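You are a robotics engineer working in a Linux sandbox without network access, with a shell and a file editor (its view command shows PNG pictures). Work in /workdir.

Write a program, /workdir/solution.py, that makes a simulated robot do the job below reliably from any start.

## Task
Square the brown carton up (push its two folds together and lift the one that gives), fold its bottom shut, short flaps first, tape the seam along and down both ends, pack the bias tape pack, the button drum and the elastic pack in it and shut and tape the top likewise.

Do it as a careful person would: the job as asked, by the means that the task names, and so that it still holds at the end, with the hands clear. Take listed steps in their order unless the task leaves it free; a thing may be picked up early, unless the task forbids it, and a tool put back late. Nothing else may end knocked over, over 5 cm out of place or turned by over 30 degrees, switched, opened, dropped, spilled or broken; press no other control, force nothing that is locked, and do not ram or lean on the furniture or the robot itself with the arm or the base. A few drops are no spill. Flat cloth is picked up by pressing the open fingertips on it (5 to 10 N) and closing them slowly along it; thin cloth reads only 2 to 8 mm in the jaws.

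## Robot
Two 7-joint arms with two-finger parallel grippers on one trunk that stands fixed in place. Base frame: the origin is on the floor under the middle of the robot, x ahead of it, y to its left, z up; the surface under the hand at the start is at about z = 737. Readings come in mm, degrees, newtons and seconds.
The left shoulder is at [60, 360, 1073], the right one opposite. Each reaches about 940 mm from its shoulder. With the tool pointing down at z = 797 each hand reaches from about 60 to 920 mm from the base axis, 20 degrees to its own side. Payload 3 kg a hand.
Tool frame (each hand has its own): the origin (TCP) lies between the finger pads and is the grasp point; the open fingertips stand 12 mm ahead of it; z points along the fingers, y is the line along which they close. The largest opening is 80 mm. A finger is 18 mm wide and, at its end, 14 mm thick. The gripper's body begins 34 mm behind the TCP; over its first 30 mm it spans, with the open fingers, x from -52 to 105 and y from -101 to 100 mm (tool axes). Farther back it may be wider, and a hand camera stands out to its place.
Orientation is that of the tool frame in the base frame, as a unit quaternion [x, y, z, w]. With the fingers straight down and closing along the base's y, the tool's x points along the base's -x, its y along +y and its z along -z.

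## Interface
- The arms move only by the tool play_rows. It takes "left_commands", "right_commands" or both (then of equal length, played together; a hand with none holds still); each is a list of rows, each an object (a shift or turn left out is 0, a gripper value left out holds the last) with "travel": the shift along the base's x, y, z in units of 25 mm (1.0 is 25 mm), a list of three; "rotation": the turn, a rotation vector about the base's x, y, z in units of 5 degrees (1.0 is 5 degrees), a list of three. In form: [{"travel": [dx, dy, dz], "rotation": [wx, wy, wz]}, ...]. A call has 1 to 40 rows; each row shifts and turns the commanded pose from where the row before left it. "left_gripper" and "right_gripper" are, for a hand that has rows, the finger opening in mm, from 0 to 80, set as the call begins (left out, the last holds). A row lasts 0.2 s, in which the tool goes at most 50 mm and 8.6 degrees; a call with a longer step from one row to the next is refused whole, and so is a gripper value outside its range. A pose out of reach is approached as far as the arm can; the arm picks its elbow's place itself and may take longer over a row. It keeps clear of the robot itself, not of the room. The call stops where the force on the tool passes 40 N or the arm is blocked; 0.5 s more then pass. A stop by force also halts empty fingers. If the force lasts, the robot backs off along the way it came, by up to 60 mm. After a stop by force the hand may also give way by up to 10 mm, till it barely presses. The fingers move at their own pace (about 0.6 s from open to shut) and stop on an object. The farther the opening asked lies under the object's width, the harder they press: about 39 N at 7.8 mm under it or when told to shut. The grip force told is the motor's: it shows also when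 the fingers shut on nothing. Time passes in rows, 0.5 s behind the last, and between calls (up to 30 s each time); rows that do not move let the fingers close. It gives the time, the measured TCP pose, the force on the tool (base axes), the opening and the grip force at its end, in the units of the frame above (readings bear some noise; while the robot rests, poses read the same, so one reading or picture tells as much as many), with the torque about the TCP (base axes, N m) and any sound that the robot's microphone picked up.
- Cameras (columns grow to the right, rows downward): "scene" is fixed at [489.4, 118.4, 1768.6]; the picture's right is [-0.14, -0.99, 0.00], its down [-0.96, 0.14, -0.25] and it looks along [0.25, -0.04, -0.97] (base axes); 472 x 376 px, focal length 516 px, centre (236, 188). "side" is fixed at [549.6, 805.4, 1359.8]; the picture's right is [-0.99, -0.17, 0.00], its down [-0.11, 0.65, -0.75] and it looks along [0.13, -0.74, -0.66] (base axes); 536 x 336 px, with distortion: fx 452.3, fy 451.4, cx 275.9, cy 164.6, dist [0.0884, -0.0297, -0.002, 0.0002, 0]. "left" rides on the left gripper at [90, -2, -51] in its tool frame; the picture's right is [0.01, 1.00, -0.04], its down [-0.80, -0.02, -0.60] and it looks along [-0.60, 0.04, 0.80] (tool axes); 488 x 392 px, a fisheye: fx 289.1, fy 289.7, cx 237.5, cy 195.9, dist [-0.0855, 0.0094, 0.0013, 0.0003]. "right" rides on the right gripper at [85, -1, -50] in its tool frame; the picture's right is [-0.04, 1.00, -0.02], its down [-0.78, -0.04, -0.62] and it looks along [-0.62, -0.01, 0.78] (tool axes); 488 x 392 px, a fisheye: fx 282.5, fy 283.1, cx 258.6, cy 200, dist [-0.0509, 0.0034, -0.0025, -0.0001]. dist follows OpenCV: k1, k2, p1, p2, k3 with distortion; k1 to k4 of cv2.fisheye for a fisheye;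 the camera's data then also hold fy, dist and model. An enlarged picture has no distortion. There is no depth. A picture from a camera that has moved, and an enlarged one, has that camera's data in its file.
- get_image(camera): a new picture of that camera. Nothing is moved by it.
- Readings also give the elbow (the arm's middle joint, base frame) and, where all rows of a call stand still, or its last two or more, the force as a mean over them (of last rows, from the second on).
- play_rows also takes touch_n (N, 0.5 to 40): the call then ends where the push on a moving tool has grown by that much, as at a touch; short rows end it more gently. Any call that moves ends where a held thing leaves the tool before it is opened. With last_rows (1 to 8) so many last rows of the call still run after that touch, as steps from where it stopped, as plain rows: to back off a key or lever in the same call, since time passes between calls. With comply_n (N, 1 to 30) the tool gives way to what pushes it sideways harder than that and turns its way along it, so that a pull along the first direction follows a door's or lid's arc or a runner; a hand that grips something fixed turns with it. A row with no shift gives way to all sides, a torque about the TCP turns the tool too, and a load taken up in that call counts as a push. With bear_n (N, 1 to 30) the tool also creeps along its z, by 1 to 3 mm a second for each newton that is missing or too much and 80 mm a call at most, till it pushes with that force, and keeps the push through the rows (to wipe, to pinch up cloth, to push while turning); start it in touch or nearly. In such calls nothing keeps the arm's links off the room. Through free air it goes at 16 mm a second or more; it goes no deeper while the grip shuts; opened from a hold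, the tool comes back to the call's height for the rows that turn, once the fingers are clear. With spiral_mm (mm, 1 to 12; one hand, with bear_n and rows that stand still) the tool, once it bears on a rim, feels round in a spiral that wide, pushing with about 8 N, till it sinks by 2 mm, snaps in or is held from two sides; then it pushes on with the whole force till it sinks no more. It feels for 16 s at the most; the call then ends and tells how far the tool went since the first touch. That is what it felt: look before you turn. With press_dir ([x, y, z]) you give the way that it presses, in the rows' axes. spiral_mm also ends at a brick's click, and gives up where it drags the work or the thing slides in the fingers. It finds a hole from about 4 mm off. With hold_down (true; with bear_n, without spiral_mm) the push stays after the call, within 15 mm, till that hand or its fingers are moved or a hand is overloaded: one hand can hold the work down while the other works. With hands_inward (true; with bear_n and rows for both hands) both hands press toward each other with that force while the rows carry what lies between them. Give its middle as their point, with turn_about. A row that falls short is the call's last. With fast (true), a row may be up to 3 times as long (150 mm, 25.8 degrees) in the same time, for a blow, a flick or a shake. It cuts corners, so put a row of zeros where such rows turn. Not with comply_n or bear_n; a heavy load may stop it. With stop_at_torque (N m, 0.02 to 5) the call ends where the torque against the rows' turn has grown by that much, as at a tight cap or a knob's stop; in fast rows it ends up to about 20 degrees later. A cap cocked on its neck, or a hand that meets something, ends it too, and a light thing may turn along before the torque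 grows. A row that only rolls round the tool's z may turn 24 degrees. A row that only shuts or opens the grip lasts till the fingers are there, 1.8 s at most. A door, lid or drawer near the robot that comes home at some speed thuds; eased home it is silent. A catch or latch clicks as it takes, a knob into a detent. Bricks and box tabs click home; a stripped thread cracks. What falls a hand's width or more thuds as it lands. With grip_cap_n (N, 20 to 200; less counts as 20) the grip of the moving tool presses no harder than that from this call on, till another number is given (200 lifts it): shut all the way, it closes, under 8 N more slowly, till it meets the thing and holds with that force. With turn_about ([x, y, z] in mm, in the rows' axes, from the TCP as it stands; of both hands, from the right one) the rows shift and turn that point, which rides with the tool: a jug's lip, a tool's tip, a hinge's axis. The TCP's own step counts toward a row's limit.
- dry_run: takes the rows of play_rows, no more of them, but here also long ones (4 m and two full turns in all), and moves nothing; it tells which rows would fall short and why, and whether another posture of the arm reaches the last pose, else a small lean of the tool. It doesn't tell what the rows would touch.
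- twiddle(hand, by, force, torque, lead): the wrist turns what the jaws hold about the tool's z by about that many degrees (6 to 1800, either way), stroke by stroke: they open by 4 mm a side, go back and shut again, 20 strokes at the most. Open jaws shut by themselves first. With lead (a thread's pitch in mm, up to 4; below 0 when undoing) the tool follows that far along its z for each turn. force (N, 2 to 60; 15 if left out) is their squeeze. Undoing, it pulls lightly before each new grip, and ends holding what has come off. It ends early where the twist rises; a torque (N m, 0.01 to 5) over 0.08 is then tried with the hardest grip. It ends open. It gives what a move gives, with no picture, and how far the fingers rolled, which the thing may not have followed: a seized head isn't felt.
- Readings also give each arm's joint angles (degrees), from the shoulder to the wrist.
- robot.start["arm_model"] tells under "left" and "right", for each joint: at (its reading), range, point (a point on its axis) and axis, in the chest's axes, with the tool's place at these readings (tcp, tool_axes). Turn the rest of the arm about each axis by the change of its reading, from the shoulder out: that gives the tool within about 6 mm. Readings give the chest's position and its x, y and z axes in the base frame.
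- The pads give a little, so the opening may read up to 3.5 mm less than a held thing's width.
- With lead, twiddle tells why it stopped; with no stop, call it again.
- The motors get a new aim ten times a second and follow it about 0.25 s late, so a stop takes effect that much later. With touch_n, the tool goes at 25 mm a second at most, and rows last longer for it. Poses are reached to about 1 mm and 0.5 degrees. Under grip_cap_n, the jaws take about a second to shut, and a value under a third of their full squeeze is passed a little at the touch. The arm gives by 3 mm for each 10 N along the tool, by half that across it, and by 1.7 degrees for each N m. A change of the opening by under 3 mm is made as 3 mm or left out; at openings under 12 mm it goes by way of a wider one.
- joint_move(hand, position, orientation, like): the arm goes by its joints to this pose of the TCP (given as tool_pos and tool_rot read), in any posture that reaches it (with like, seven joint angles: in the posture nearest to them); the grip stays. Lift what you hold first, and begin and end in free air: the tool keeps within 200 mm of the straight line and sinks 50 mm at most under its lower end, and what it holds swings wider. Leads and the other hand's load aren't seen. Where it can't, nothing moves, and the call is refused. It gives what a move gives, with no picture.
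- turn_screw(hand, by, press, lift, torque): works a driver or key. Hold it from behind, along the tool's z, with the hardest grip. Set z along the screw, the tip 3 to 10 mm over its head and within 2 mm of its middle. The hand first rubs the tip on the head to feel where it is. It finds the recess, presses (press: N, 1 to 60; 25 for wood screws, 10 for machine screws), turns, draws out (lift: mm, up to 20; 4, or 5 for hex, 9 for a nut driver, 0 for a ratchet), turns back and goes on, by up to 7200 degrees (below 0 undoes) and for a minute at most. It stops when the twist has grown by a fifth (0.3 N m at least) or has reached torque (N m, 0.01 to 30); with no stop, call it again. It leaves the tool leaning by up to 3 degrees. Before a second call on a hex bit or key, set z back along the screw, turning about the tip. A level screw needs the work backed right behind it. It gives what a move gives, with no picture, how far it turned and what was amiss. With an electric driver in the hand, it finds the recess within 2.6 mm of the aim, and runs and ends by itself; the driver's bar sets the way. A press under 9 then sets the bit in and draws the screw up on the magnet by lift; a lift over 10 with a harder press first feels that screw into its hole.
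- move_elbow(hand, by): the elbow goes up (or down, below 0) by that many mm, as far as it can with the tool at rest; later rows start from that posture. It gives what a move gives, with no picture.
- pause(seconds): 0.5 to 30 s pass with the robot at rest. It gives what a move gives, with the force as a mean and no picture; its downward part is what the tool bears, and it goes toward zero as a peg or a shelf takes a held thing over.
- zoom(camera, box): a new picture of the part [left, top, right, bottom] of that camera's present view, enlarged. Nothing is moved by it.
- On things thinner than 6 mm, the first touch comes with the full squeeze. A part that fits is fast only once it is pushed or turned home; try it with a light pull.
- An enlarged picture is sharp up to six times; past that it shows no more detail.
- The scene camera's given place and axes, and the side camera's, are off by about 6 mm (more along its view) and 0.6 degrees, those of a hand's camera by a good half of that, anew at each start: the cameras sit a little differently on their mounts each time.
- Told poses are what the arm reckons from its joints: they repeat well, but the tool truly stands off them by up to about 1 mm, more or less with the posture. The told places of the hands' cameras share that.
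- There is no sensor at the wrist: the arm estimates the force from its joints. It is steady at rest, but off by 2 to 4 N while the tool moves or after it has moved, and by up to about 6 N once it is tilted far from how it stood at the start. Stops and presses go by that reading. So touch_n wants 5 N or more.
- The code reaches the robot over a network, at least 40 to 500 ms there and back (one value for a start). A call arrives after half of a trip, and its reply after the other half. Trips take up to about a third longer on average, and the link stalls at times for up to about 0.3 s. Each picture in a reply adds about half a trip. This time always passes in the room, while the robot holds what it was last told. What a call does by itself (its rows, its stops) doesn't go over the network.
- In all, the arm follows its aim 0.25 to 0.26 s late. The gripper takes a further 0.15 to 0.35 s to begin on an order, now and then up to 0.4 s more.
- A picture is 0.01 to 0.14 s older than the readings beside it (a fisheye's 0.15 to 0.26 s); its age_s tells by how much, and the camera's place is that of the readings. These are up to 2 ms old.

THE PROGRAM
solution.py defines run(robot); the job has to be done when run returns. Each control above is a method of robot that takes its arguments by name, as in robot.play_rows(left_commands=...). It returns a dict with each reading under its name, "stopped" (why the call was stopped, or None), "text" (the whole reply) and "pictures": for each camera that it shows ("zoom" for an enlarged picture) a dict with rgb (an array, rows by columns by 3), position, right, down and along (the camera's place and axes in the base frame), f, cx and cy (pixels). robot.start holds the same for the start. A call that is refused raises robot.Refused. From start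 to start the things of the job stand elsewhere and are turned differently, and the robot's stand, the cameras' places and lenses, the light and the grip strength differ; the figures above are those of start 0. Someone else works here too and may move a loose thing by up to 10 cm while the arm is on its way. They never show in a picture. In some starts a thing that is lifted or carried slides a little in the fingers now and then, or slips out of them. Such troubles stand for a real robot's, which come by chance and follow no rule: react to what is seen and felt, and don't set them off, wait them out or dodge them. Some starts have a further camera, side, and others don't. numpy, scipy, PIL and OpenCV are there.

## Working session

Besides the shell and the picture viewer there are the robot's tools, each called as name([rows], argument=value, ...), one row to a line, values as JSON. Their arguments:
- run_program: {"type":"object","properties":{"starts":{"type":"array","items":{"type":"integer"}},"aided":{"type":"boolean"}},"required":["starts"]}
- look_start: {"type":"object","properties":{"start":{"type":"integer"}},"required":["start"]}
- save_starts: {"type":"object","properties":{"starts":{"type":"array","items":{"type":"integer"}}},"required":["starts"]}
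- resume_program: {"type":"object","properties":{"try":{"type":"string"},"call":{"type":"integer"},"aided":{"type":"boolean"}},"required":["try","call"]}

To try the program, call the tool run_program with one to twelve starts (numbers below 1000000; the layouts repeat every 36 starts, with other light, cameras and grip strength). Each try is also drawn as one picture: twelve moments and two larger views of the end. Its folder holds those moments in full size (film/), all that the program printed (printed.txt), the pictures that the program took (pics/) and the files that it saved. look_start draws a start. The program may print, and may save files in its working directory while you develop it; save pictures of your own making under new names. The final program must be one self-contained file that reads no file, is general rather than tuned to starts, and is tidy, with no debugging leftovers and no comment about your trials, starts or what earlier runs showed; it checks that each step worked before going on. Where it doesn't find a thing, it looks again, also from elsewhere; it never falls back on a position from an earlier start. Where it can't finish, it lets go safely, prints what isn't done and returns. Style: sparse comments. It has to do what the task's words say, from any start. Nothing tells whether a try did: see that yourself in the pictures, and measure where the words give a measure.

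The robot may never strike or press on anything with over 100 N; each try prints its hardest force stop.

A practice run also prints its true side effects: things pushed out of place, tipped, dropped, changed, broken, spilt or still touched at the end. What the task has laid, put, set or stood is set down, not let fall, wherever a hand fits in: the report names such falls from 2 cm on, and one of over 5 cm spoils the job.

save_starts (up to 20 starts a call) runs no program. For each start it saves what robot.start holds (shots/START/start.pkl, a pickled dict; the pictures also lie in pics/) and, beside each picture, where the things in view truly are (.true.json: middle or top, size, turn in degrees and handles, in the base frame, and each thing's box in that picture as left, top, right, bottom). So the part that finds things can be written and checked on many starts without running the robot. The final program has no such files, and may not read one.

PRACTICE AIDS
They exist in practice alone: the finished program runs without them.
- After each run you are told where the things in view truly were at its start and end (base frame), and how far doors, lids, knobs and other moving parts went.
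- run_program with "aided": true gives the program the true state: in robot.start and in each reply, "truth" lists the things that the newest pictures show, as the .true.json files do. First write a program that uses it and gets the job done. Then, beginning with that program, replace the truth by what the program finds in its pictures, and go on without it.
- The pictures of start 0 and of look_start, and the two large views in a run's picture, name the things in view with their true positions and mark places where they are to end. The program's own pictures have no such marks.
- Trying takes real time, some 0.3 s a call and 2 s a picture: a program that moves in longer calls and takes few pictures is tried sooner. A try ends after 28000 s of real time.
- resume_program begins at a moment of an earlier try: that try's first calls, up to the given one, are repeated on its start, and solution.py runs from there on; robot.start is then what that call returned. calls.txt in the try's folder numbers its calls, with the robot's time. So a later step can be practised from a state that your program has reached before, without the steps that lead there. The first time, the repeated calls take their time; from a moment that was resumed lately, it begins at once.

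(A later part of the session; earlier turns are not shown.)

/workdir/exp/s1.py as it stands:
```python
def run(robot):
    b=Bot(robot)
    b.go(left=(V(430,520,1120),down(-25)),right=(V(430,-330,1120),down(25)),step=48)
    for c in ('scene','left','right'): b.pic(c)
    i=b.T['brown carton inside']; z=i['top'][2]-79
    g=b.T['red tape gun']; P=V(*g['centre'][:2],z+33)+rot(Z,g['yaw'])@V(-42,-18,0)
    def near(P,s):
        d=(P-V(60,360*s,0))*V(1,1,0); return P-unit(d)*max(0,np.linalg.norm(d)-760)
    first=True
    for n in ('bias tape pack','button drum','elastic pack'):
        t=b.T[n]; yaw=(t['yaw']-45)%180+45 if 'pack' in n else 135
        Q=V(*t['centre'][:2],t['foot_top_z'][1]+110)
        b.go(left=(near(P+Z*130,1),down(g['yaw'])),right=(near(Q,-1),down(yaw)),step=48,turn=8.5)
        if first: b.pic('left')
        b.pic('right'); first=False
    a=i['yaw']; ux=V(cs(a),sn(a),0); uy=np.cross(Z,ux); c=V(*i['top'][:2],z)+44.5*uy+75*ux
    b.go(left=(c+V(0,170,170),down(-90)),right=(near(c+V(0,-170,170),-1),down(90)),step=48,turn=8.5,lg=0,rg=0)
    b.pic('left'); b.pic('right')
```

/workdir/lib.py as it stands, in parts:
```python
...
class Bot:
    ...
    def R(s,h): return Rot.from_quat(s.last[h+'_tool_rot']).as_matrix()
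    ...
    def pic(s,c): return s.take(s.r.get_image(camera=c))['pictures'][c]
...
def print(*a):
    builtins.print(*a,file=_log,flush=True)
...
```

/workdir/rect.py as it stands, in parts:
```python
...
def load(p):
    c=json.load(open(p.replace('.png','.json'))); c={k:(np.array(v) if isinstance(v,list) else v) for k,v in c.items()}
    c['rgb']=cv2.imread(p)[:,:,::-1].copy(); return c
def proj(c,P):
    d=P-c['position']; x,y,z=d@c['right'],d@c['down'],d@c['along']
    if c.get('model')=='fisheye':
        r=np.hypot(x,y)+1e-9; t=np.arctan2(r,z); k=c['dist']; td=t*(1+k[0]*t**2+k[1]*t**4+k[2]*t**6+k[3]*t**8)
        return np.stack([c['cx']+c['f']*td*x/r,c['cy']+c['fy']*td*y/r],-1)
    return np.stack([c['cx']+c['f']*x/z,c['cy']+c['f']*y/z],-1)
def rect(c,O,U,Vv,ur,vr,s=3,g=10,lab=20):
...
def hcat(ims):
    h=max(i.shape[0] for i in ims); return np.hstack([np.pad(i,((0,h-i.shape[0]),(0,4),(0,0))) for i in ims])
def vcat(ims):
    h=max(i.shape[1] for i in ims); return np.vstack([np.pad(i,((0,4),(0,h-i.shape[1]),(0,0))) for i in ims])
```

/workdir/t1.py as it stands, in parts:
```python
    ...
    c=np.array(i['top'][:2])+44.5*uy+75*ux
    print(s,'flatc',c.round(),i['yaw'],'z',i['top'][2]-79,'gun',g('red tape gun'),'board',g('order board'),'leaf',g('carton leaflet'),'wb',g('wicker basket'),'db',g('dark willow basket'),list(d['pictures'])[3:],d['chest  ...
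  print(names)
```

View /workdir/m.png

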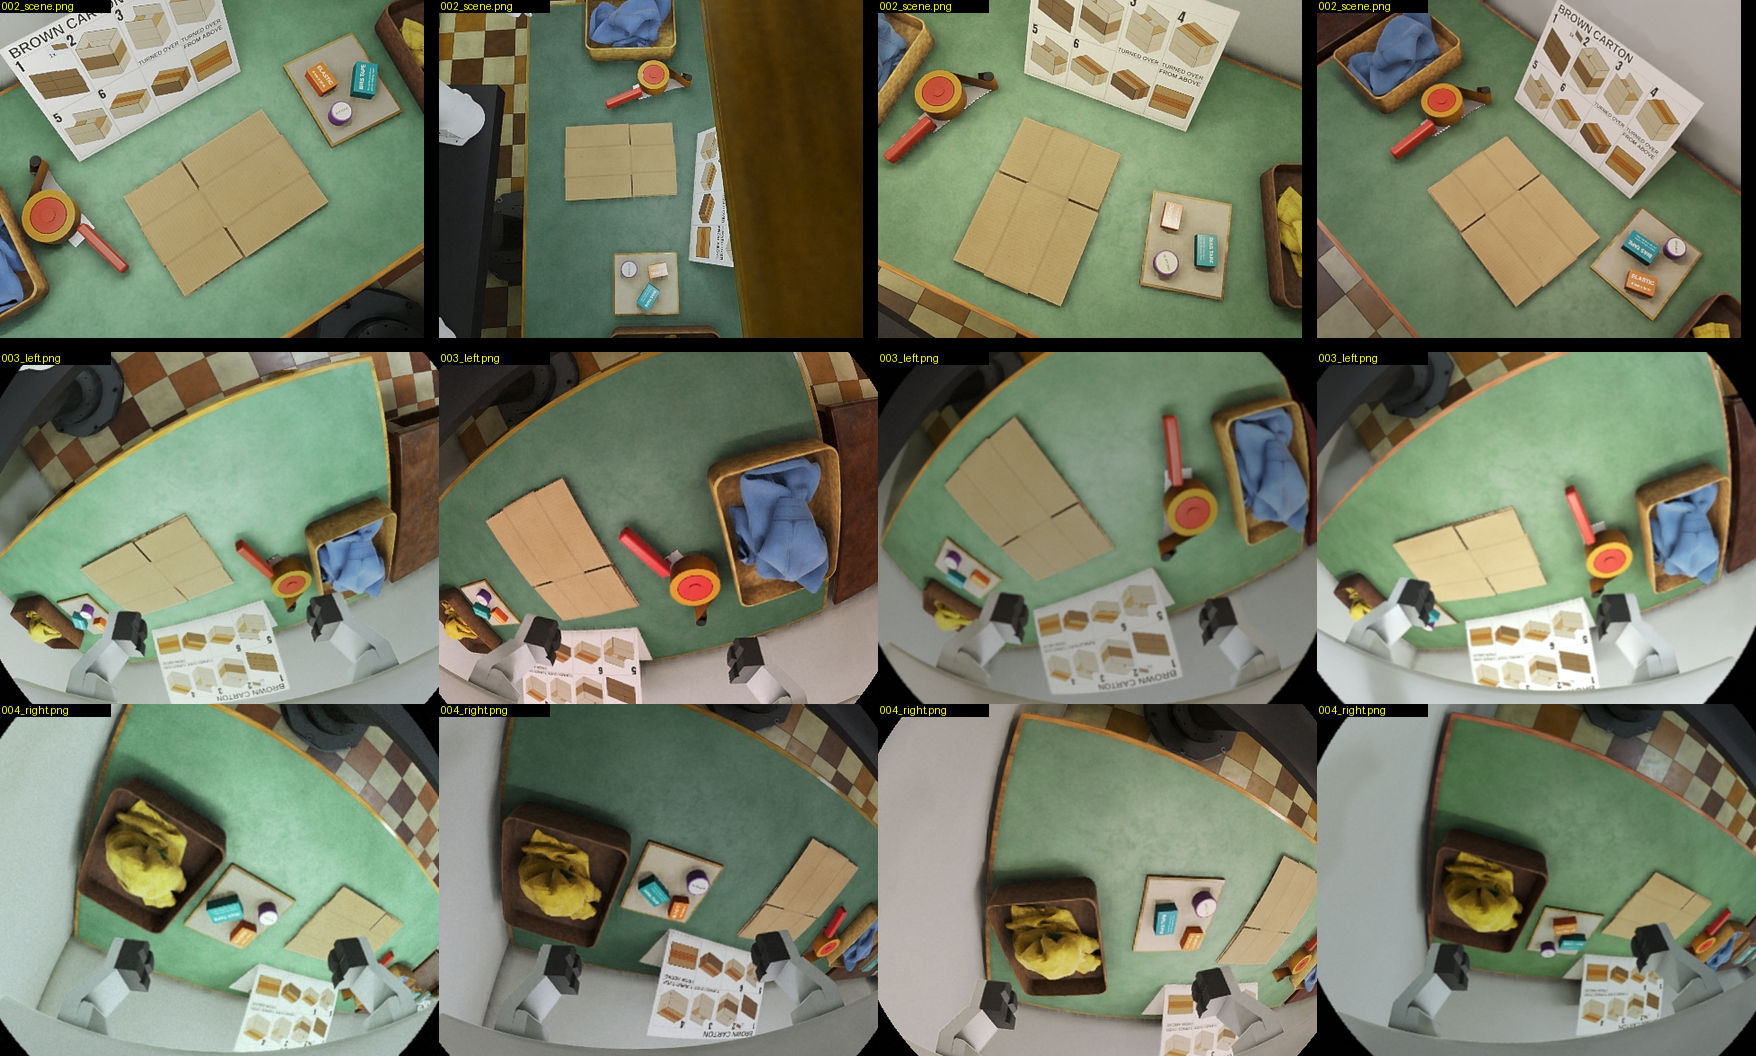

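```bash
cd /workdir && mkdir -p src vt && cat > vt/pads.py <<'E'
import sys; sys.path.insert(0,'.')
from rect import *; import pickle
from scipy.spatial.transform import Rotation as Rot
ims=[]
for s in range(0,36,3):
  for h in ('left','right'):
    d=pickle.load(open(f'shots/{s}/start.pkl','rb')); c=d['pictures'][h]; R=Rot.from_quat(d[h+'_tool_rot']).as_matrix(); P=np.array(d[h+'_tool_pos'])
    ims.append(hcat([rect(c,P+R[:,0]*9,R[:,1],R[:,2],r,(-25,35),s=3,g=0,lab=1000) for r in ((-70,-25),(25,70))]))
cv2.imwrite('m.png',vcat([hcat(ims[i:i+6]) for i in range(0,24,6)]))
E
python3 vt/pads.py
```

```text
(no output)
```

View /workdir/m.png

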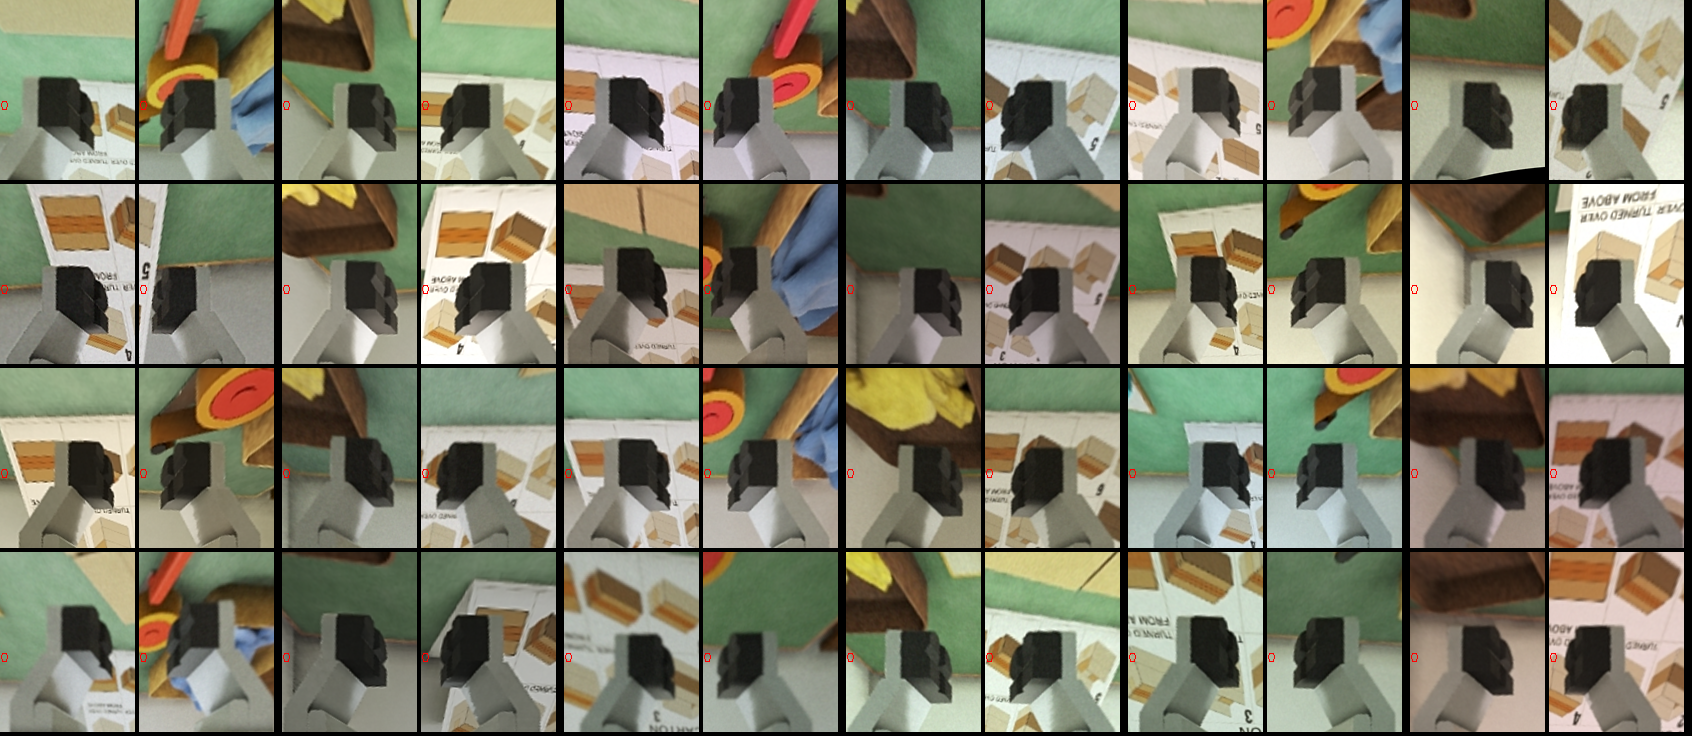

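```bash
cd /workdir && cat > vt/data.py <<'E'
import sys,json,glob,pickle,numpy as np,cv2
sys.path.insert(0,'/workdir')
from rect import load,proj,rect,hcat,vcat
def truth(s):
    T={}
    for f in glob.glob(f'shots/{s%36}/pics/*.true.json'):
        for t in json.load(open(f))['things']: T[t['name']]=t
    i=T['brown carton inside']; z=i['top'][2]-79
    a=np.radians(i['yaw']); ux=np.array([np.cos(a),np.sin(a),0]); uy=np.array([-ux[1],ux[0],0])
    T['flat']=(np.array([*i['top'][:2],z])+44.5*uy+75*ux,ux,uy,i['yaw']); T['z']=z
    return T
def start(s): return pickle.load(open(f'shots/{s}/start.pkl','rb'))
E
cat > vt/col.py <<'E'
from data import *
import matplotlib; matplotlib.use('Agg'); import matplotlib.pyplot as plt
E
python3 vt/col.py 2>&1 | tail -1
cat > vt/col.py <<'E'
from data import *
S={}
def add(n,c,P):
    m=proj(c,np.array(P,float)); h,w=c['rgb'].shape[:2]; ok=(m[:,0]>2)&(m[:,0]<w-3)&(m[:,1]>2)&(m[:,1]<h*(.7 if 'model' in c else 1)-3)
    if ok.mean()<.9: return
    v=c['rgb'][m[ok,1].round().astype(int),m[ok,0].round().astype(int)].astype(float)+8
    S.setdefault(n,[]).append([*np.median(np.log(np.c_[v[:,0]/v[:,1],v[:,1]/v[:,2]]),0),np.median(v.max(1))])
g=np.array([[a,b,0] for a in np.linspace(-1,1,7) for b in np.linspace(-1,1,7)])
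for s in range(36):
    T=truth(s); d=start(s); c0,ux,uy,_=T['flat']
    for h in ('left','right'):
        c=d['pictures'][h]
        add('carton',c,c0+g*60+[0,0,10])
        v=c['rgb'].astype(float)+8; l=np.log(np.dstack([v[...,0]/v[...,1],v[...,1]/v[...,2]])); m=(l[...,0]<-.12)&(l[...,1]>0)
        S.setdefault('table',[]).append([*np.median(l[m],0),np.median(v.max(2)[m])])
        m=(abs(l).max(2)<.25)&(l[...,0]>-.12); m&=v.min(2)>np.percentile(v.min(2)[m],70); S.setdefault('white',[]).append([*np.median(l[m],0),np.median(v.max(2)[m])])
        for n in ('bias tape pack','elastic pack','order board'):
            if n in T and h=='right': add(n,c,np.array([*T[n]['centre'][:2],T[n]['foot_top_z'][1]])+g*(14 if 'pack' in n else 70))
        if h=='right':
            t=T['button drum']; p=np.array(t['centre']); e=(c['position']-p)*[1,1,0]; add('drum',c,p+e/np.linalg.norm(e)*24+g*2)
        if h=='left' and 'red tape gun' in T: add('gun',c,np.array(T['red tape gun']['handles'][0])+g*4+[0,0,10])
im=np.full((900,1100,3),255,np.uint8); col={'carton':(60,140,190),'table':(0,160,0),'white':(120,120,120),'bias tape pack':(160,160,0),'elastic pack':(0,120,255),'order board':(0,0,0),'drum':(200,0,150),'gun':(0,0,255)}
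px=lambda a,b:(int(450+a*400),int(480-b*400))
for t in np.arange(-1.2,1.7,.2):
    cv2.line(im,px(t,-2),px(t,2),(225,225,225)); cv2.line(im,px(-2,t),px(2,t),(225,225,225)); cv2.putText(im,'%.1f'%t,px(t,-1),0,.4,(0,0,0)); cv2.putText(im,'%.1f'%t,px(-1.1,t),0,.4,(0,0,0))
for n,v in S.items():
    v=np.array(v); print(n,len(v),np.percentile(v,[0,10,50,90,100],axis=0).T.round(2).tolist())
    for a,b,_ in v: cv2.circle(im,px(a,b),3,col[n],-1)
cv2.imwrite('m.png',im)
E
python3 vt/col.py
```

```text
ModuleNotFoundError: No module named 'matplotlib'
carton 68 [[-0.05, 0.05, 0.13, 0.22, 0.31], [0.22, 0.28, 0.37, 0.46, 0.51], [152.0, 171.0, 192.0, 221.6, 254.0]]
table 72 [[-0.36, -0.3, -0.2, -0.15, -0.13], [0.02, 0.17, 0.26, 0.35, 0.46], [86.0, 104.0, 135.5, 164.9, 184.0]]
white 72 [[-0.11, -0.06, 0.01, 0.07, 0.12], [-0.05, -0.0, 0.05, 0.11, 0.15], [153.0, 180.0, 205.0, 231.0, 263.0]]
bias tape pack 36 [[-0.94, -0.77, -0.6, -0.13, -0.02], [-0.08, -0.03, 0.01, 0.07, 0.15], [119.0, 142.0, 173.0, 201.5, 262.0]]
elastic pack 36 [[0.17, 0.2, 0.32, 0.49, 0.63], [0.26, 0.44, 0.55, 0.73, 0.88], [160.0, 185.0, 208.0, 239.0, 259.0]]
order board 34 [[-0.02, 0.0, 0.07, 0.15, 0.18], [0.07, 0.12, 0.18, 0.24, 0.27], [140.0, 152.9, 176.0, 206.7, 234.0]]
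drum 36 [[0.15, 0.22, 0.32, 0.44, 0.46], [-0.47, -0.36, -0.26, -0.04, 0.19], [41.0, 43.5, 54.0, 88.0, 131.0]]
gun 16 [[0.57, 0.68, 0.79, 0.95, 0.99], [-0.07, 0.06, 0.24, 0.36, 0.45], [159.0, 176.5, 193.0, 216.5, 261.0]]
```

View /workdir/m.png

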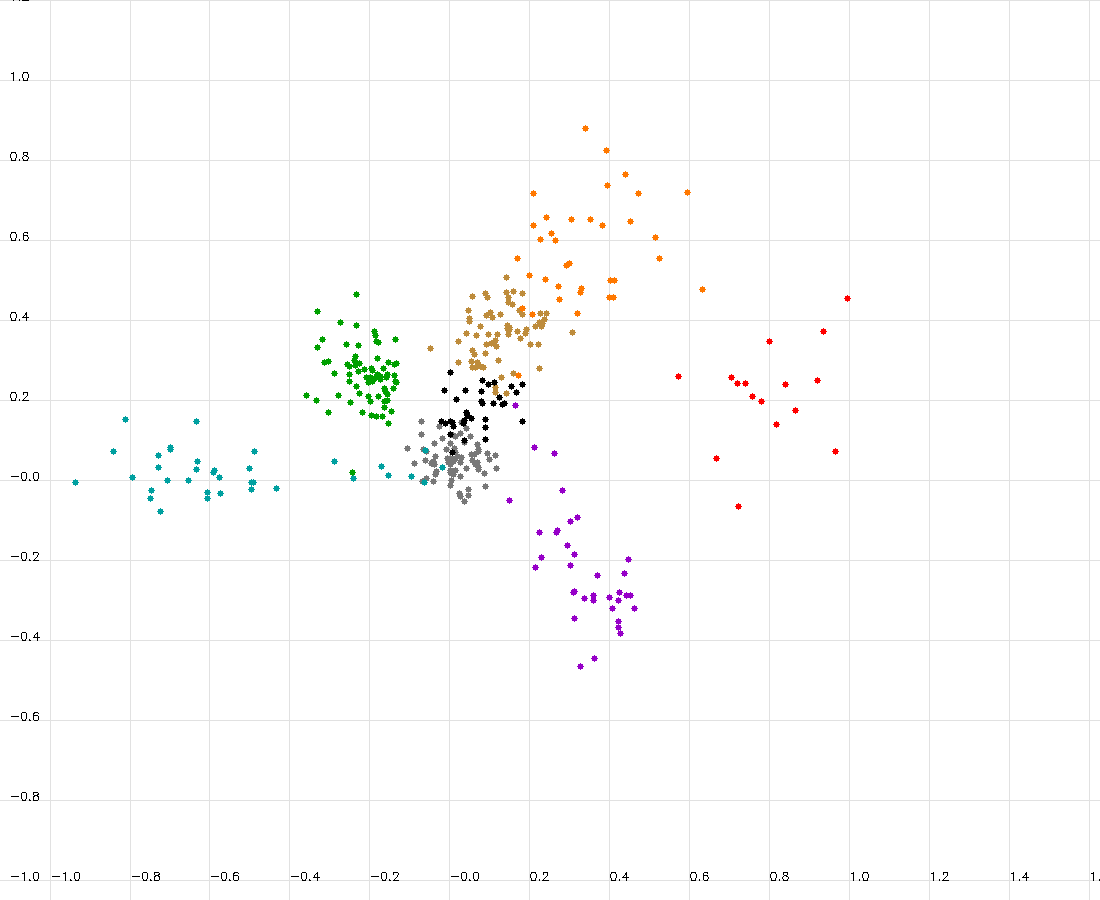

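```bash
cd /workdir && cat > vt/col2.py <<'E'
from data import *
np.set_printoptions(precision=2,suppress=True,linewidth=200)
def chroma(c):
    v=cv2.GaussianBlur(c['rgb'].astype(np.float32),(0,0),.8)+8; return np.log(np.dstack([v[...,0]/v[...,1],v[...,1]/v[...,2]])),v
def mode(l,m0,r):
    l=l.reshape(-1,2); m=np.array(m0)
    for k in (2,1.5,1,1,1): m=np.median(l[np.linalg.norm(l-m,axis=1)<r*k],0)
    return m
for s in (37,40,44):
    for f in sorted(glob.glob(f'runs/034_start{s}/pics/*_right.png')):
        l,v=chroma(load(f)); print(mode(l,(-.25,.25),.1),end='')
    print()
A=[]
for s in range(36,48):
    T=truth(s); c0=T['flat'][0]
    for n in ('002_scene','003_left','004_right'):
        c=load(f'runs/034_start{s}/pics/{n}.png'); l,v=chroma(c); t=mode(l,(-.25,.25),.1)
        at=lambda P:np.median([l[int(y),int(x)] for x,y in proj(c,P) if 0<=x<l.shape[1] and 0<=y<l.shape[0]] or [[np.nan]*2],0)
        g=np.array([[a,b,0] for a in np.linspace(-1,1,9) for b in np.linspace(-1,1,9)])
        w=mode(l[v.min(2)>np.percentile(v.min(2),92)],(0,.03),.08)
        A.append(np.r_[t,w,at(c0+g*80),at(np.array(T['order board']['centre'])+g*80) if n!='003_left' else [np.nan]*2])
A=np.array(A)
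for name,ref in (('none',0*A[:,:2]),('table',A[:,:2]),('white',A[:,2:4])):
    B=A-np.tile(ref,4); print(name,np.nanmean(B,0),np.nanstd(B,0),np.nanmin(B,0),np.nanmax(B,0),sep='\n  ')
E
python3 vt/col2.py
```

```text
[-0.23  0.33][-0.23  0.31][-0.25  0.34][-0.25  0.35][-0.25  0.34][-0.23  0.33]
[-0.19  0.19][-0.19  0.2 ][-0.2  0.2][-0.18  0.18][-0.18  0.19][-0.19  0.19]
[-0.15  0.21][-0.12  0.2 ][-0.18  0.25][-0.18  0.27][-0.17  0.25][-0.14  0.21]
none
  [-0.2   0.21  0.    0.03  0.12  0.33  0.05  0.15]
  [0.06 0.06 0.05 0.03 0.07 0.06 0.05 0.04]
  [-0.32  0.1  -0.1  -0.05 -0.03  0.23 -0.04  0.08]
  [-0.08  0.31  0.1   0.11  0.25  0.46  0.14  0.24]
table
  [ 0.    0.    0.2  -0.18  0.32  0.12  0.25 -0.07]
  [0.   0.   0.03 0.05 0.05 0.08 0.03 0.06]
  [ 0.    0.    0.15 -0.28  0.22  0.01  0.19 -0.16]
  [ 0.    0.    0.26 -0.09  0.41  0.33  0.31  0.05]
white
  [-0.2   0.18  0.    0.    0.12  0.3   0.05  0.12]
  [0.03 0.05 0.   0.   0.03 0.05 0.01 0.03]
  [-0.26  0.09  0.    0.    0.06  0.23  0.03  0.06]
  [-0.15  0.28  0.    0.    0.18  0.45  0.07  0.19]
```

```bash
cd /workdir && cat > src/10_math.py <<'E'
"""Erect a flat carton, tape its bottom, pack three things in it and tape its top."""
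import itertools

import cv2
import numpy as np
from scipy import ndimage
from scipy.spatial.transform import Rotation

HANDS = ('left', 'right')
X, Y, Z = np.eye(3)


class Failed(Exception):
    """A step did not work."""


def vec(*a):
    return np.array(a, float)


def norm(v):
    return float(np.linalg.norm(v))


def unit(v):
    v = np.asarray(v, float)
    return v / (np.linalg.norm(v, axis=-1, keepdims=True) + 1e-12)


def cos(deg):
    return np.cos(np.radians(deg))


def sin(deg):
    return np.sin(np.radians(deg))


def wrap(deg, period=360):
    return (deg + period / 2) % period - period / 2


def rot(axis, deg):
    x, y, z = unit(axis)
    k = np.array([[0, -z, y], [z, 0, -x], [-y, x, 0]])
    return np.eye(3) + sin(deg) * k + (1 - cos(deg)) * k @ k


def rotvec(m):
    return np.degrees(Rotation.from_matrix(m).as_rotvec())


def aim(z, x):
    """Tool orientation with the fingers along z and the camera's side toward x."""
    z = unit(z)
    x = unit(x - z * (x @ z))
    return np.column_stack([x, np.cross(z, x), z])


def down(yaw):
    return rot(Z, yaw) @ aim(-Z, -X)


def ramp(a, lo, hi):
    return np.clip((a - lo) / (hi - lo), 0, 1)


def block(xs, ys, zs):
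    return np.array(list(itertools.product(xs, ys, zs)), float)


def disc(x, y, radius, zs, n=20):
    return np.array([(x + radius * cos(a), y + radius * sin(a), z) for a in np.arange(n) * 360 / n for z in zs])


class Frame:
    """A place and a turn about the vertical; u and v are its level axes."""

    def __init__(self, x, y, yaw, z):
        self.origin, self.yaw, self.axes = vec(x, y, z), float(yaw), rot(Z, yaw)
        self.u, self.v = self.axes[:, 0], self.axes[:, 1]
        self.state = vec(x, y, yaw, z)

    def __call__(self, u, v, w):
        return self.place(vec(u, v, w))

    def place(self, points):
        return points @ self.axes.T + self.origin

    def local(self, points):
        return (points - self.origin) @ self.axes


E
cat > src/20_view.py <<'E'
class View:
    """One picture with its camera's geometry and its colours freed of the camera's cast."""

    def __init__(self, pic, tone=None):
        self.pic = pic
        self.eye = vec(*pic['position'])
        self.axes = np.array([pic[k] for k in ('right', 'down', 'along')], float)
        rgb = cv2.GaussianBlur(np.asarray(pic['rgb'], np.float32), (0, 0), 0.7) + 8
        hue = np.log(rgb[..., :2] / rgb[..., 1:])
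        self.tone = tone or self.find_tone(rgb, hue)
        white, gain = self.tone
        a, b = np.moveaxis((hue - white) * gain, -1, 0)
        light = np.log(rgb.mean(2))
        self.maps = {
            'light': light,
            'table': ramp(-a, 0.04, 0.12) * ramp(b, 0.0, 0.06),
            'card': ramp(a, -0.16, 0.06) * ramp(b, 0.12, 0.24) * ramp(a, 0.5, 0.35),
            'red': ramp(a - 0.6 * np.abs(b - 0.1), 0.1, 0.4),
            'teal': ramp(-a - 1.5 * np.maximum(b, 0), 0.02, 0.22),
            'purple': ramp(a - 1.5 * b, 0.05, 0.35) * ramp(-b, -0.03, 0.06) * ramp(a, -0.05, 0.03),
            'orange': ramp(a, 0.11, 0.3) * ramp(b, 0.15, 0.35),
        }

    @staticmethod
    def find_tone(rgb, hue):
        def mode(values, guess, radius):
            for k in (2.5, 1.5, 1, 1):
                near = values[np.linalg.norm(values - guess, axis=1) < radius * k]
                guess = np.median(near, 0) if len(near) > 50 else guess
            return guess

        low = rgb.min(2)
        white = mode(hue[(low > np.percentile(low, 90)) & (rgb.max(2) < 258)], vec(0, 0.03), 0.07)
        green = mode(hue.reshape(-1, 2) - white, vec(-0.24, 0.2), 0.09)
        return white, np.clip(0.27 / norm(green), 0.75, 1.3)

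    def pixels(self, points):
        c = self.pic
        x, y, z = np.moveaxis((points - self.eye) @ self.axes.T, -1, 0)
        r = np.hypot(x, y) + 1e-9
        k = list(c.get('dist', ())) + [0] * 5
        if c.get('model') == 'fisheye':
            t = np.minimum(np.arctan2(r, z), 1.6)
            bent = t * (1 + k[0] * t**2 + k[1] * t**4 + k[2] * t**6 + k[3] * t**8)
        else:
            t = np.minimum(r / np.maximum(z, 1e-6), 1.2)
            bent = t * (1 + k[0] * t**2 + k[1] * t**4)
        return c['cx'] + c['f'] * bent * x / r, c['cy'] + c.get('fy', c['f']) * bent * y / r

    def read(self, kind, points):
        """A colour map's values where these points show; nan outside the picture."""
        col, row = self.pixels(points)
        return ndimage.map_coordinates(self.maps[kind], [row - 0.5, col - 0.5], order=1, cval=np.nan)

    def outline(self, corners):
        """The ends of the edges that bound a convex solid in this picture."""
        rays = corners - self.eye
        basis = aim(rays.mean(0), self.axes[0])
        seen = rays @ basis
        hull = cv2.convexHull((1000 * seen[:, :2] / np.maximum(seen[:, 2:], 1)).astype(np.float32), returnPoints=False)
        return corners[hull[:, 0]], corners[np.roll(hull[:, 0], -1)]

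    def contrast(self, kind, a, b, width):
        """How much more of a colour lies just inside these edges than just outside."""
        if not len(a):
            return 0.0
        n = max(2, 72 // len(a))
        on = a[:, None] + (b - a)[:, None] * ((np.arange(n) + 0.5) / n)[:, None]
        span = np.cross(unit(b - self.eye), unit(a - self.eye))
        out = unit(span)[:, None, None] * (width * vec(0.2, 0.5, 1))[:, None]
        inner, outer = self.read(kind, np.array([on[:, :, None] - out, on[:, :, None] + out]))
        return float(np.average(np.nan_to_num(inner - outer).mean((1, 2)), weights=np.linalg.norm(span, axis=1) + 1e-9))


def climb(score, start, scales, widths):
    """Maximise score(state, width) by ever smaller steps."""
    state = vec(*start)
    moves = [s * m for m in np.diag(vec(*scales)) if m.any() for s in (1, -1)]
    for width in widths:
        best = score(state, width)
        for size in (0.5, 0.2, 0.08) if width == widths[-1] else (0.5, 0.2):
            for _ in range(12):
                before = state
                for move in moves:
                    value = score(state + move * size * width, width)
                    if value > best:
                        state, best = state + move * size * width, value
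                if state is before:
                    break
    return state, best


E
cat > vt/pads2.py <<'E'
from data import *
for f in ('10_math','20_view'): exec(open(f'src/{f}.py').read())
np.set_printoptions(precision=2,suppress=True,linewidth=200)
ims=[];out=[]
def pad_edges(w):
    a=[];b=[]
    for s in (1,-1):
        pts=[vec(9,s*(w/2+y),z) for y,z in ((2,9),(10.5,9),(10.5,-5),(6,-5))]
        if s<0: pts=pts[::-1]
        a+=pts[:-1]; b+=pts[1:]
    return np.array(a),np.array(b)
acc=0
for s in range(36):
  d=start(s)
  for h in HANDS:
    c=d['pictures'][h]; R=Rotation.from_quat(d[h+'_tool_rot']).as_matrix(); P=np.array(d[h+'_tool_pos']); v=View(c)
    a,b=pad_edges(d[h+'_grip_width'])
    def score(t,w): return -v.contrast('light',(b-t)@R.T+P,(a-t)@R.T+P,w)
    t0=max(block((0,),(-6,-3,0,3,6),(-6,-3,0,3,6)),key=lambda t:score(t,3))
    t,q=climb(score,t0,(2,1,1),(3,1.5))
    out.append(np.r_[t,q])
    c=dict(c); c['position']=c['position']+R@t
    im=hcat([rect(c,P+R[:,0]*9,R[:,1],R[:,2],r,(-25,20),s=12,g=5,lab=5) for r in ((-65,-25),(25,65))]); acc=acc+im/72
out=np.array(out); print(out.mean(0),out.std(0),out.min(0),out.max(0),sep='\n'); np.save('vt/pads.npy',out)
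cv2.imwrite('m.png',acc.astype(np.uint8))
E
time python3 vt/pads2.py
```

```text
[ 1.15  0.03 -3.49  0.16]
[4.18 7.71 6.82 0.08]
[ -8.4  -14.49 -13.62   0.03]
[10.8  15.   12.9   0.39]
real	0m8.846s
user	0m9.041s
sys	0m0.343s
```

View /workdir/m.png

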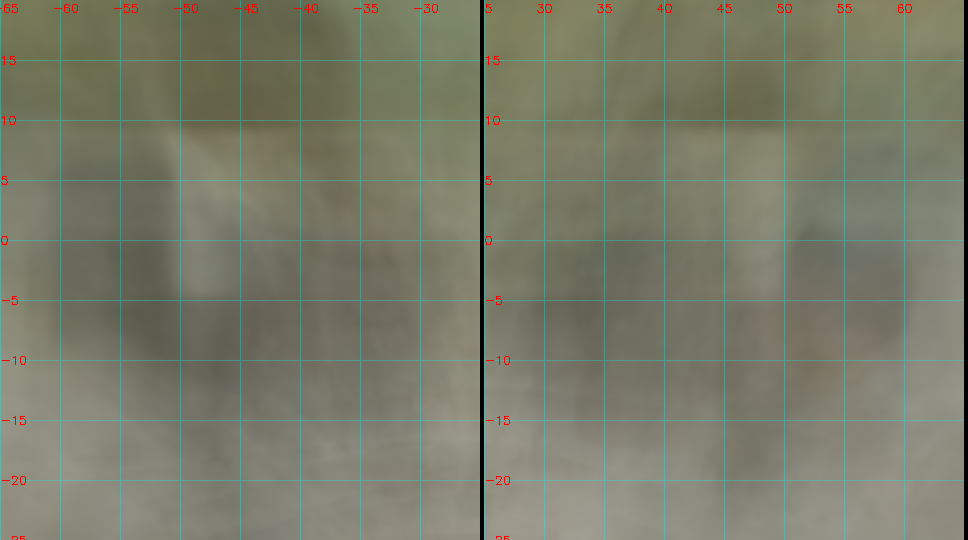

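```bash
cd /workdir && sed -i 's/(b-t)@R.T+P,(a-t)@R.T+P/(a-t)@R.T+P,(b-t)@R.T+P/' vt/pads2.py && python3 vt/pads2.py
```

```text
[ 0.75  0.18 -0.91  0.76]
[2.06 2.77 3.09 0.17]
[-5.4  -6.3  -9.6   0.34]
[5.4  6.3  4.98 1.01]
```

View /workdir/m.png

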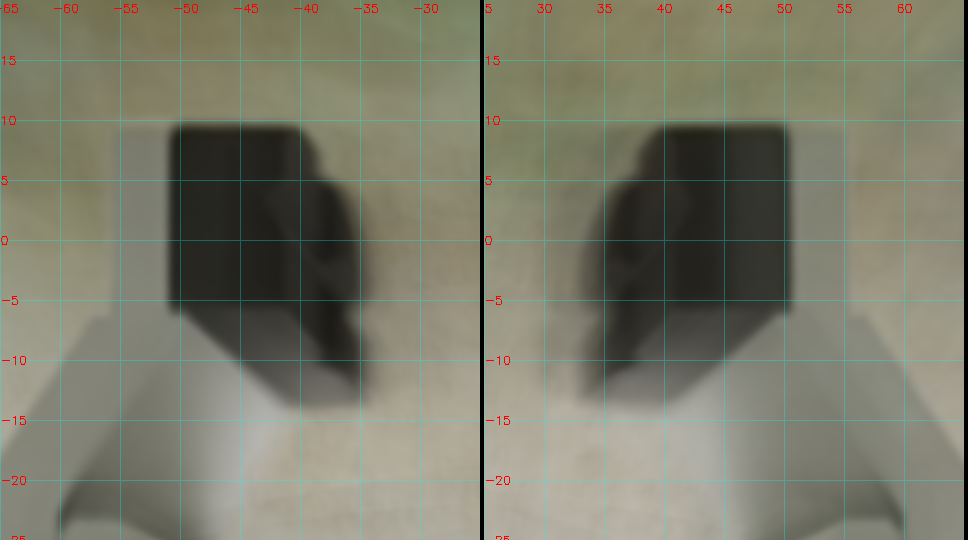

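```bash
cd /workdir && cat > src/30_find.py <<'E'
def camera_shift(shots):
    """How far a hand's camera sits from its told place (tool axes), judged by its dark finger pads."""
    def score(shift, width):
        total = 0
        for view, pos, turn, opening in shots:
            lines = [vec((8.3, 1.5, 10.3), (8.3, 10.6, 10.3), (8.3, 10.6, -5.1), (-5, 10.6, -5.1)) + Y * opening / 2]
            lines.append(lines[0][::-1] * vec(1, -1, 1))
            lines = (np.array(lines) - shift) @ turn.T + pos
            total -= view.contrast('light', lines[:, :-1].reshape(-1, 3), lines[:, 1:].reshape(-1, 3), width)
        return total

    steps = range(-9, 10, 3)
    return climb(score, max(block([0], steps, steps), key=lambda s: score(s, 3)), (2, 1, 1), (3, 1.5))[0]


def fit_solids(views, kind, solids, start, scales, widths):
    """Fit the outlines of solids(state) to a colour; gives the state and the mean contrast."""
    def score(state, width):
        return np.mean([v.contrast(kind, *v.outline(s), width) for s in solids(state) for v in views])

    return climb(score, start, scales, widths)


CELL = 4
PLAN = np.stack(np.meshgrid(np.arange(160, 1060, CELL), np.arange(-640, 860, CELL), [0.0], indexing='ij'), -1)[:, :, 0]


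def from_above(views, kind, z):
    """A colour as each view shows it on the level z; nan where the view has nothing."""
    return np.array([v.read(kind, PLAN + Z * z) for v in views], np.float32)


def blend(maps):
    return np.nansum(maps, 0) / np.maximum(np.isfinite(maps).sum(0), 1).astype(np.float32)


def search(inside, outside, distance, reach, rim, yaws):
    """The place and turn at which a shape, given by its signed distance, best fits two plan maps."""
    steps = np.arange(-reach // CELL, reach // CELL + 1) * CELL
    found = []
    for yaw in yaws:
        d = distance(*(block(steps, steps, [0]) @ rot(Z, yaw)).T[:2]).reshape(len(steps), -1)
        core, ring = np.float32(d < 0), np.float32((d > CELL) & (d < rim))
        fit = cv2.filter2D(inside, -1, core / core.sum(), borderType=cv2.BORDER_CONSTANT)
        fit *= cv2.filter2D(outside, -1, ring / ring.sum(), borderType=cv2.BORDER_CONSTANT)
        at = np.unravel_index(fit.argmax(), fit.shape)
        found.append((fit[at], *PLAN[at][:2], yaw))
    return max(found)


FLAT = block((-187, 187), (-127, 127), (0, 9))


def fit_flat(views, guess, free_height=False):
    state, quality = fit_solids(views, 'card', lambda s: [Frame(*s).place(FLAT)], guess.state,
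                                (1, 1, 0.3, free_height), (24, 10, 4))
    return Frame(*state) if quality > 0.3 else None


def find_flat(views, z):
    """The flat carton, with u toward the fold that gives."""
    card, table = (blend(from_above(views, kind, z + 8)) for kind in ('card', 'table'))
    quality, *state = search(card, table, lambda u, v: np.maximum(abs(u) - 187, abs(v) - 127), 260, 30, range(0, 180, 6))
    flat = fit_flat(views, Frame(*state, z), True) if quality > 0.3 else None
    if flat is None:
        return None

    def slots(side):
        across = block(side * np.arange(22, 53), [-115, -100, -85, -70, 70, 85, 100, 115], [9]).reshape(31, 8, 3)
        light = np.array([v.read('light', flat.place(across)) for v in views])
        return np.nansum(np.median(light, 1) - light.min(1))

    return flat if slots(-1) > slots(1) else Frame(*(flat.state + vec(0, 0, 180, 0)))


GUN_HANDLE = block((-112, 14), (-11, 11), (14, 44))
GUN_HUB = disc(80, 26, 37, [57])


def find_gun(views, z):
    """The tape gun: the origin lies under the grip on its handle, u points to its head."""
    red = blend(from_above(views, 'red', z + 44))
    quality, *state = search(red, 1 - red, lambda u, v: np.minimum(np.maximum(abs(u + 49) - 63, abs(v) - 12),
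                                                                  np.hypot(u - 80, v - 26) - 37), 160, 30, range(-180, 180, 6))
    state, contrast = fit_solids(views, 'red', lambda s: [Frame(*s).place(GUN_HANDLE), Frame(*s).place(GUN_HUB)],
                                 (*state, z), (1, 1, 0.5, 0), (12, 6, 3))
    return Frame(*state) if quality > 0.35 and contrast > 0.3 else None


E
cat > vt/flat.py <<'E'
from data import *
import time
for f in ('10_math','20_view','30_find'): exec(open(f'src/{f}.py').read())
np.set_printoptions(precision=2,suppress=True,linewidth=200)
E=[];S=[];G=[]
for s in range(36):
    d=start(s); T=truth(s); c0,ux,uy,yaw=T['flat']; vs=[]; v0=[]
    for h in HANDS:
        c=dict(d['pictures'][h]); R=Rotation.from_quat(d[h+'_tool_rot']).as_matrix(); P=np.array(d[h+'_tool_pos']); v=View(c); v0.append(v)
        t=camera_shift([(v,P,R,d[h+'_grip_width'])]); S.append(t); c=dict(c); c['position']=c['position']+R@t; vs.append(View(c))
    g=Frame(*c0[:2],yaw,c0[2]); r=[]
    for V in (v0,vs):
        st,q=fit_solids(V,'card',lambda s:[Frame(*s).place(FLAT)],g.state+[5,5,1,3],(1,1,.3,1),(24,10,4)); r+=[*g.local(Frame(*st).origin),st[2]-yaw,q]
    st,q=fit_solids(vs,'card',lambda s:[Frame(*s[:4]).place(block((-s[4],s[4]),(-s[5],s[5]),(0,s[6])))],[*g.state,187,127,9],(1,1,.3,0,1,1,1),(10,4)); r+=[*st[4:]]
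    E.append(r)
    if 'red tape gun' in T:
        t=T['red tape gun']; f=Frame(*t['centre'][:2],t['yaw'],T['z']); f=Frame(*f(-42,-18,0)[:2],t['yaw'],T['z']); e=find_gun(vs[:1],T['z'])
        if e is None: print(s,'no gun'); continue
        a,q=fit_solids(vs[:1],'red',lambda s:[f.place(disc(s[0],s[1],s[2],[57]))],(80,26,37),(1,1,1),(6,3))
        b,q2=fit_solids(vs[:1],'red',lambda s:[f.place(block(s[:2],s[2:4],(14,44)))],(-112,14,-11,11),(1,1,1,1),(6,3))
        G.append([*f.local(e.origin)[:2],wrap(e.yaw-f.yaw),*a,q,*b,q2])
for A in (S,E,G):
    A=np.array(A); print(A.mean(0),A.std(0),A.min(0),A.max(0),'',sep='\n')
E
time python3 vt/flat.py
```

```text
[ 1.23  0.46 -0.97]
[2.25 2.5  3.33]
[-4.56 -6.3  -8.28]
[6.24 6.   5.4 ]

[  0.06  -0.29   0.48   0.1    0.4    0.95  -0.68   1.77   0.08   0.42 183.87 126.88  11.76]
[3.54 2.63 4.6  0.74 0.07 2.46 3.01 3.55 0.63 0.08 2.48 2.01 4.68]
[ -6.84  -7.59  -8.2   -1.4    0.23  -3.44  -4.98  -7.8   -1.8    0.24 178.64 122.    -0.36]
[  8.18   3.93   9.8    1.84   0.55   7.3   10.18   8.96   1.22   0.58 189.8  133.96  21.32]

[  -4.81    1.57   -0.07   75.11   27.4    36.99    0.81 -110.95   20.54   -8.65   12.26    0.68]
[1.97 1.91 0.28 1.95 2.11 0.76 0.03 2.78 3.59 2.03 1.75 0.04]
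[  -8.29   -2.55   -0.62   71.36   23.     35.44    0.76 -117.88   11.72  -13.64    9.2     0.61]
[  -0.81    6.16    0.4    78.8    32.24   38.2     0.86 -105.76   25.64   -3.56   16.4     0.74]

real	0m33.443s
user	0m33.393s
sys	0m0.159s
```

```bash
cd /workdir && python3 - <<'E'
import re
s=open('src/20_view.py').read()
i=s.index('def climb')
s=s[:i]+'''def climb(score, start, scales, widths):
    """Maximise score(state, width), coarse to fine; entries with a scale of zero stay."""
    state = vec(*start)
    moves = np.array([m for m in np.diag(vec(*scales)) if m.any()])
    simplex = np.vstack([np.zeros(len(moves)), 0.5 * np.eye(len(moves))])
    for width in widths:
        best = optimize.minimize(lambda x: -score(state + width * x @ moves, width), simplex[0], method='Nelder-Mead',
                                 options={'initial_simplex': simplex, 'xatol': 0.04, 'fatol': 1, 'maxfev': 300})
        state = state + width * best.x @ moves
    return state, -best.fun


'''
open('src/20_view.py','w').write(s)
s=open('src/10_math.py').read().replace('from scipy import ndimage','from scipy import ndimage, optimize'); open('src/10_math.py','w').write(s)
E
python3 vt/flat.py; cat > vt/show.py <<'E'
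from data import *
for f in ('10_math','20_view','30_find'): exec(open(f'src/{f}.py').read())
def show(v,kind,solids=(),z=1):
    a=v.pic['rgb'][:,:,::-1].copy(); m=cv2.cvtColor((v.maps[kind]*255).astype(np.uint8),cv2.COLOR_GRAY2BGR); out=[]
    for im in (a,m):
        im=cv2.resize(im,None,fx=z,fy=z)
        for s in solids:
            for p,q in zip(*v.outline(s)):
                pts=np.array(v.pixels(p+(q-p)*np.linspace(0,1,12)[:,None])).T*z-.5
                cv2.polylines(im,[(pts*16).astype(np.int32)],False,(0,0,255),1,cv2.LINE_AA,4)
        out.append(im)
    return out
if __name__=='__main__':
  ims=[]
  for s in (1,9,14,25):
    d=start(s); T=truth(s); c0,ux,uy,yaw=T['flat']; ims.append(vcat(show(View(d['pictures']['left']),'card',[Frame(*c0[:2],yaw,c0[2]).place(FLAT)])))
  cv2.imwrite('m.png',hcat(ims))
E
python3 vt/show.py
```

```text
[ 1.83  0.6  -1.42]
[3.05 2.38 3.67]
[ -6.68  -4.53 -11.39]
[8.1  6.46 5.83]

[  0.42  -0.41   0.87   0.09   0.41   1.1   -1.4    2.65   0.11   0.43 183.38 126.61  12.74]
[3.49 2.4  4.29 0.67 0.07 2.41 1.42 2.84 0.61 0.07 2.11 1.75 4.27]
[ -5.81  -7.47  -5.65  -1.24   0.23  -3.78  -4.68  -3.25  -1.22   0.26 179.6  123.53  -0.01]
[  8.1    4.5    9.74   1.35   0.55   6.87   2.2    8.78   1.73   0.56 189.37 133.33  21.68]

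[  -4.44    1.08   -0.05   75.43   26.92   36.95    0.81 -110.47   18.7    -9.09   11.78    0.68]
[1.47 1.62 0.32 1.48 1.79 0.73 0.03 1.36 4.   1.72 1.51 0.04]
[  -7.09   -2.51   -0.62   73.02   22.98   35.56    0.76 -113.34   10.06  -13.67    9.22    0.61]
[  -0.78    3.89    0.57   78.8    30.18   38.14    0.86 -108.12   23.78   -6.92   14.76    0.74]
```

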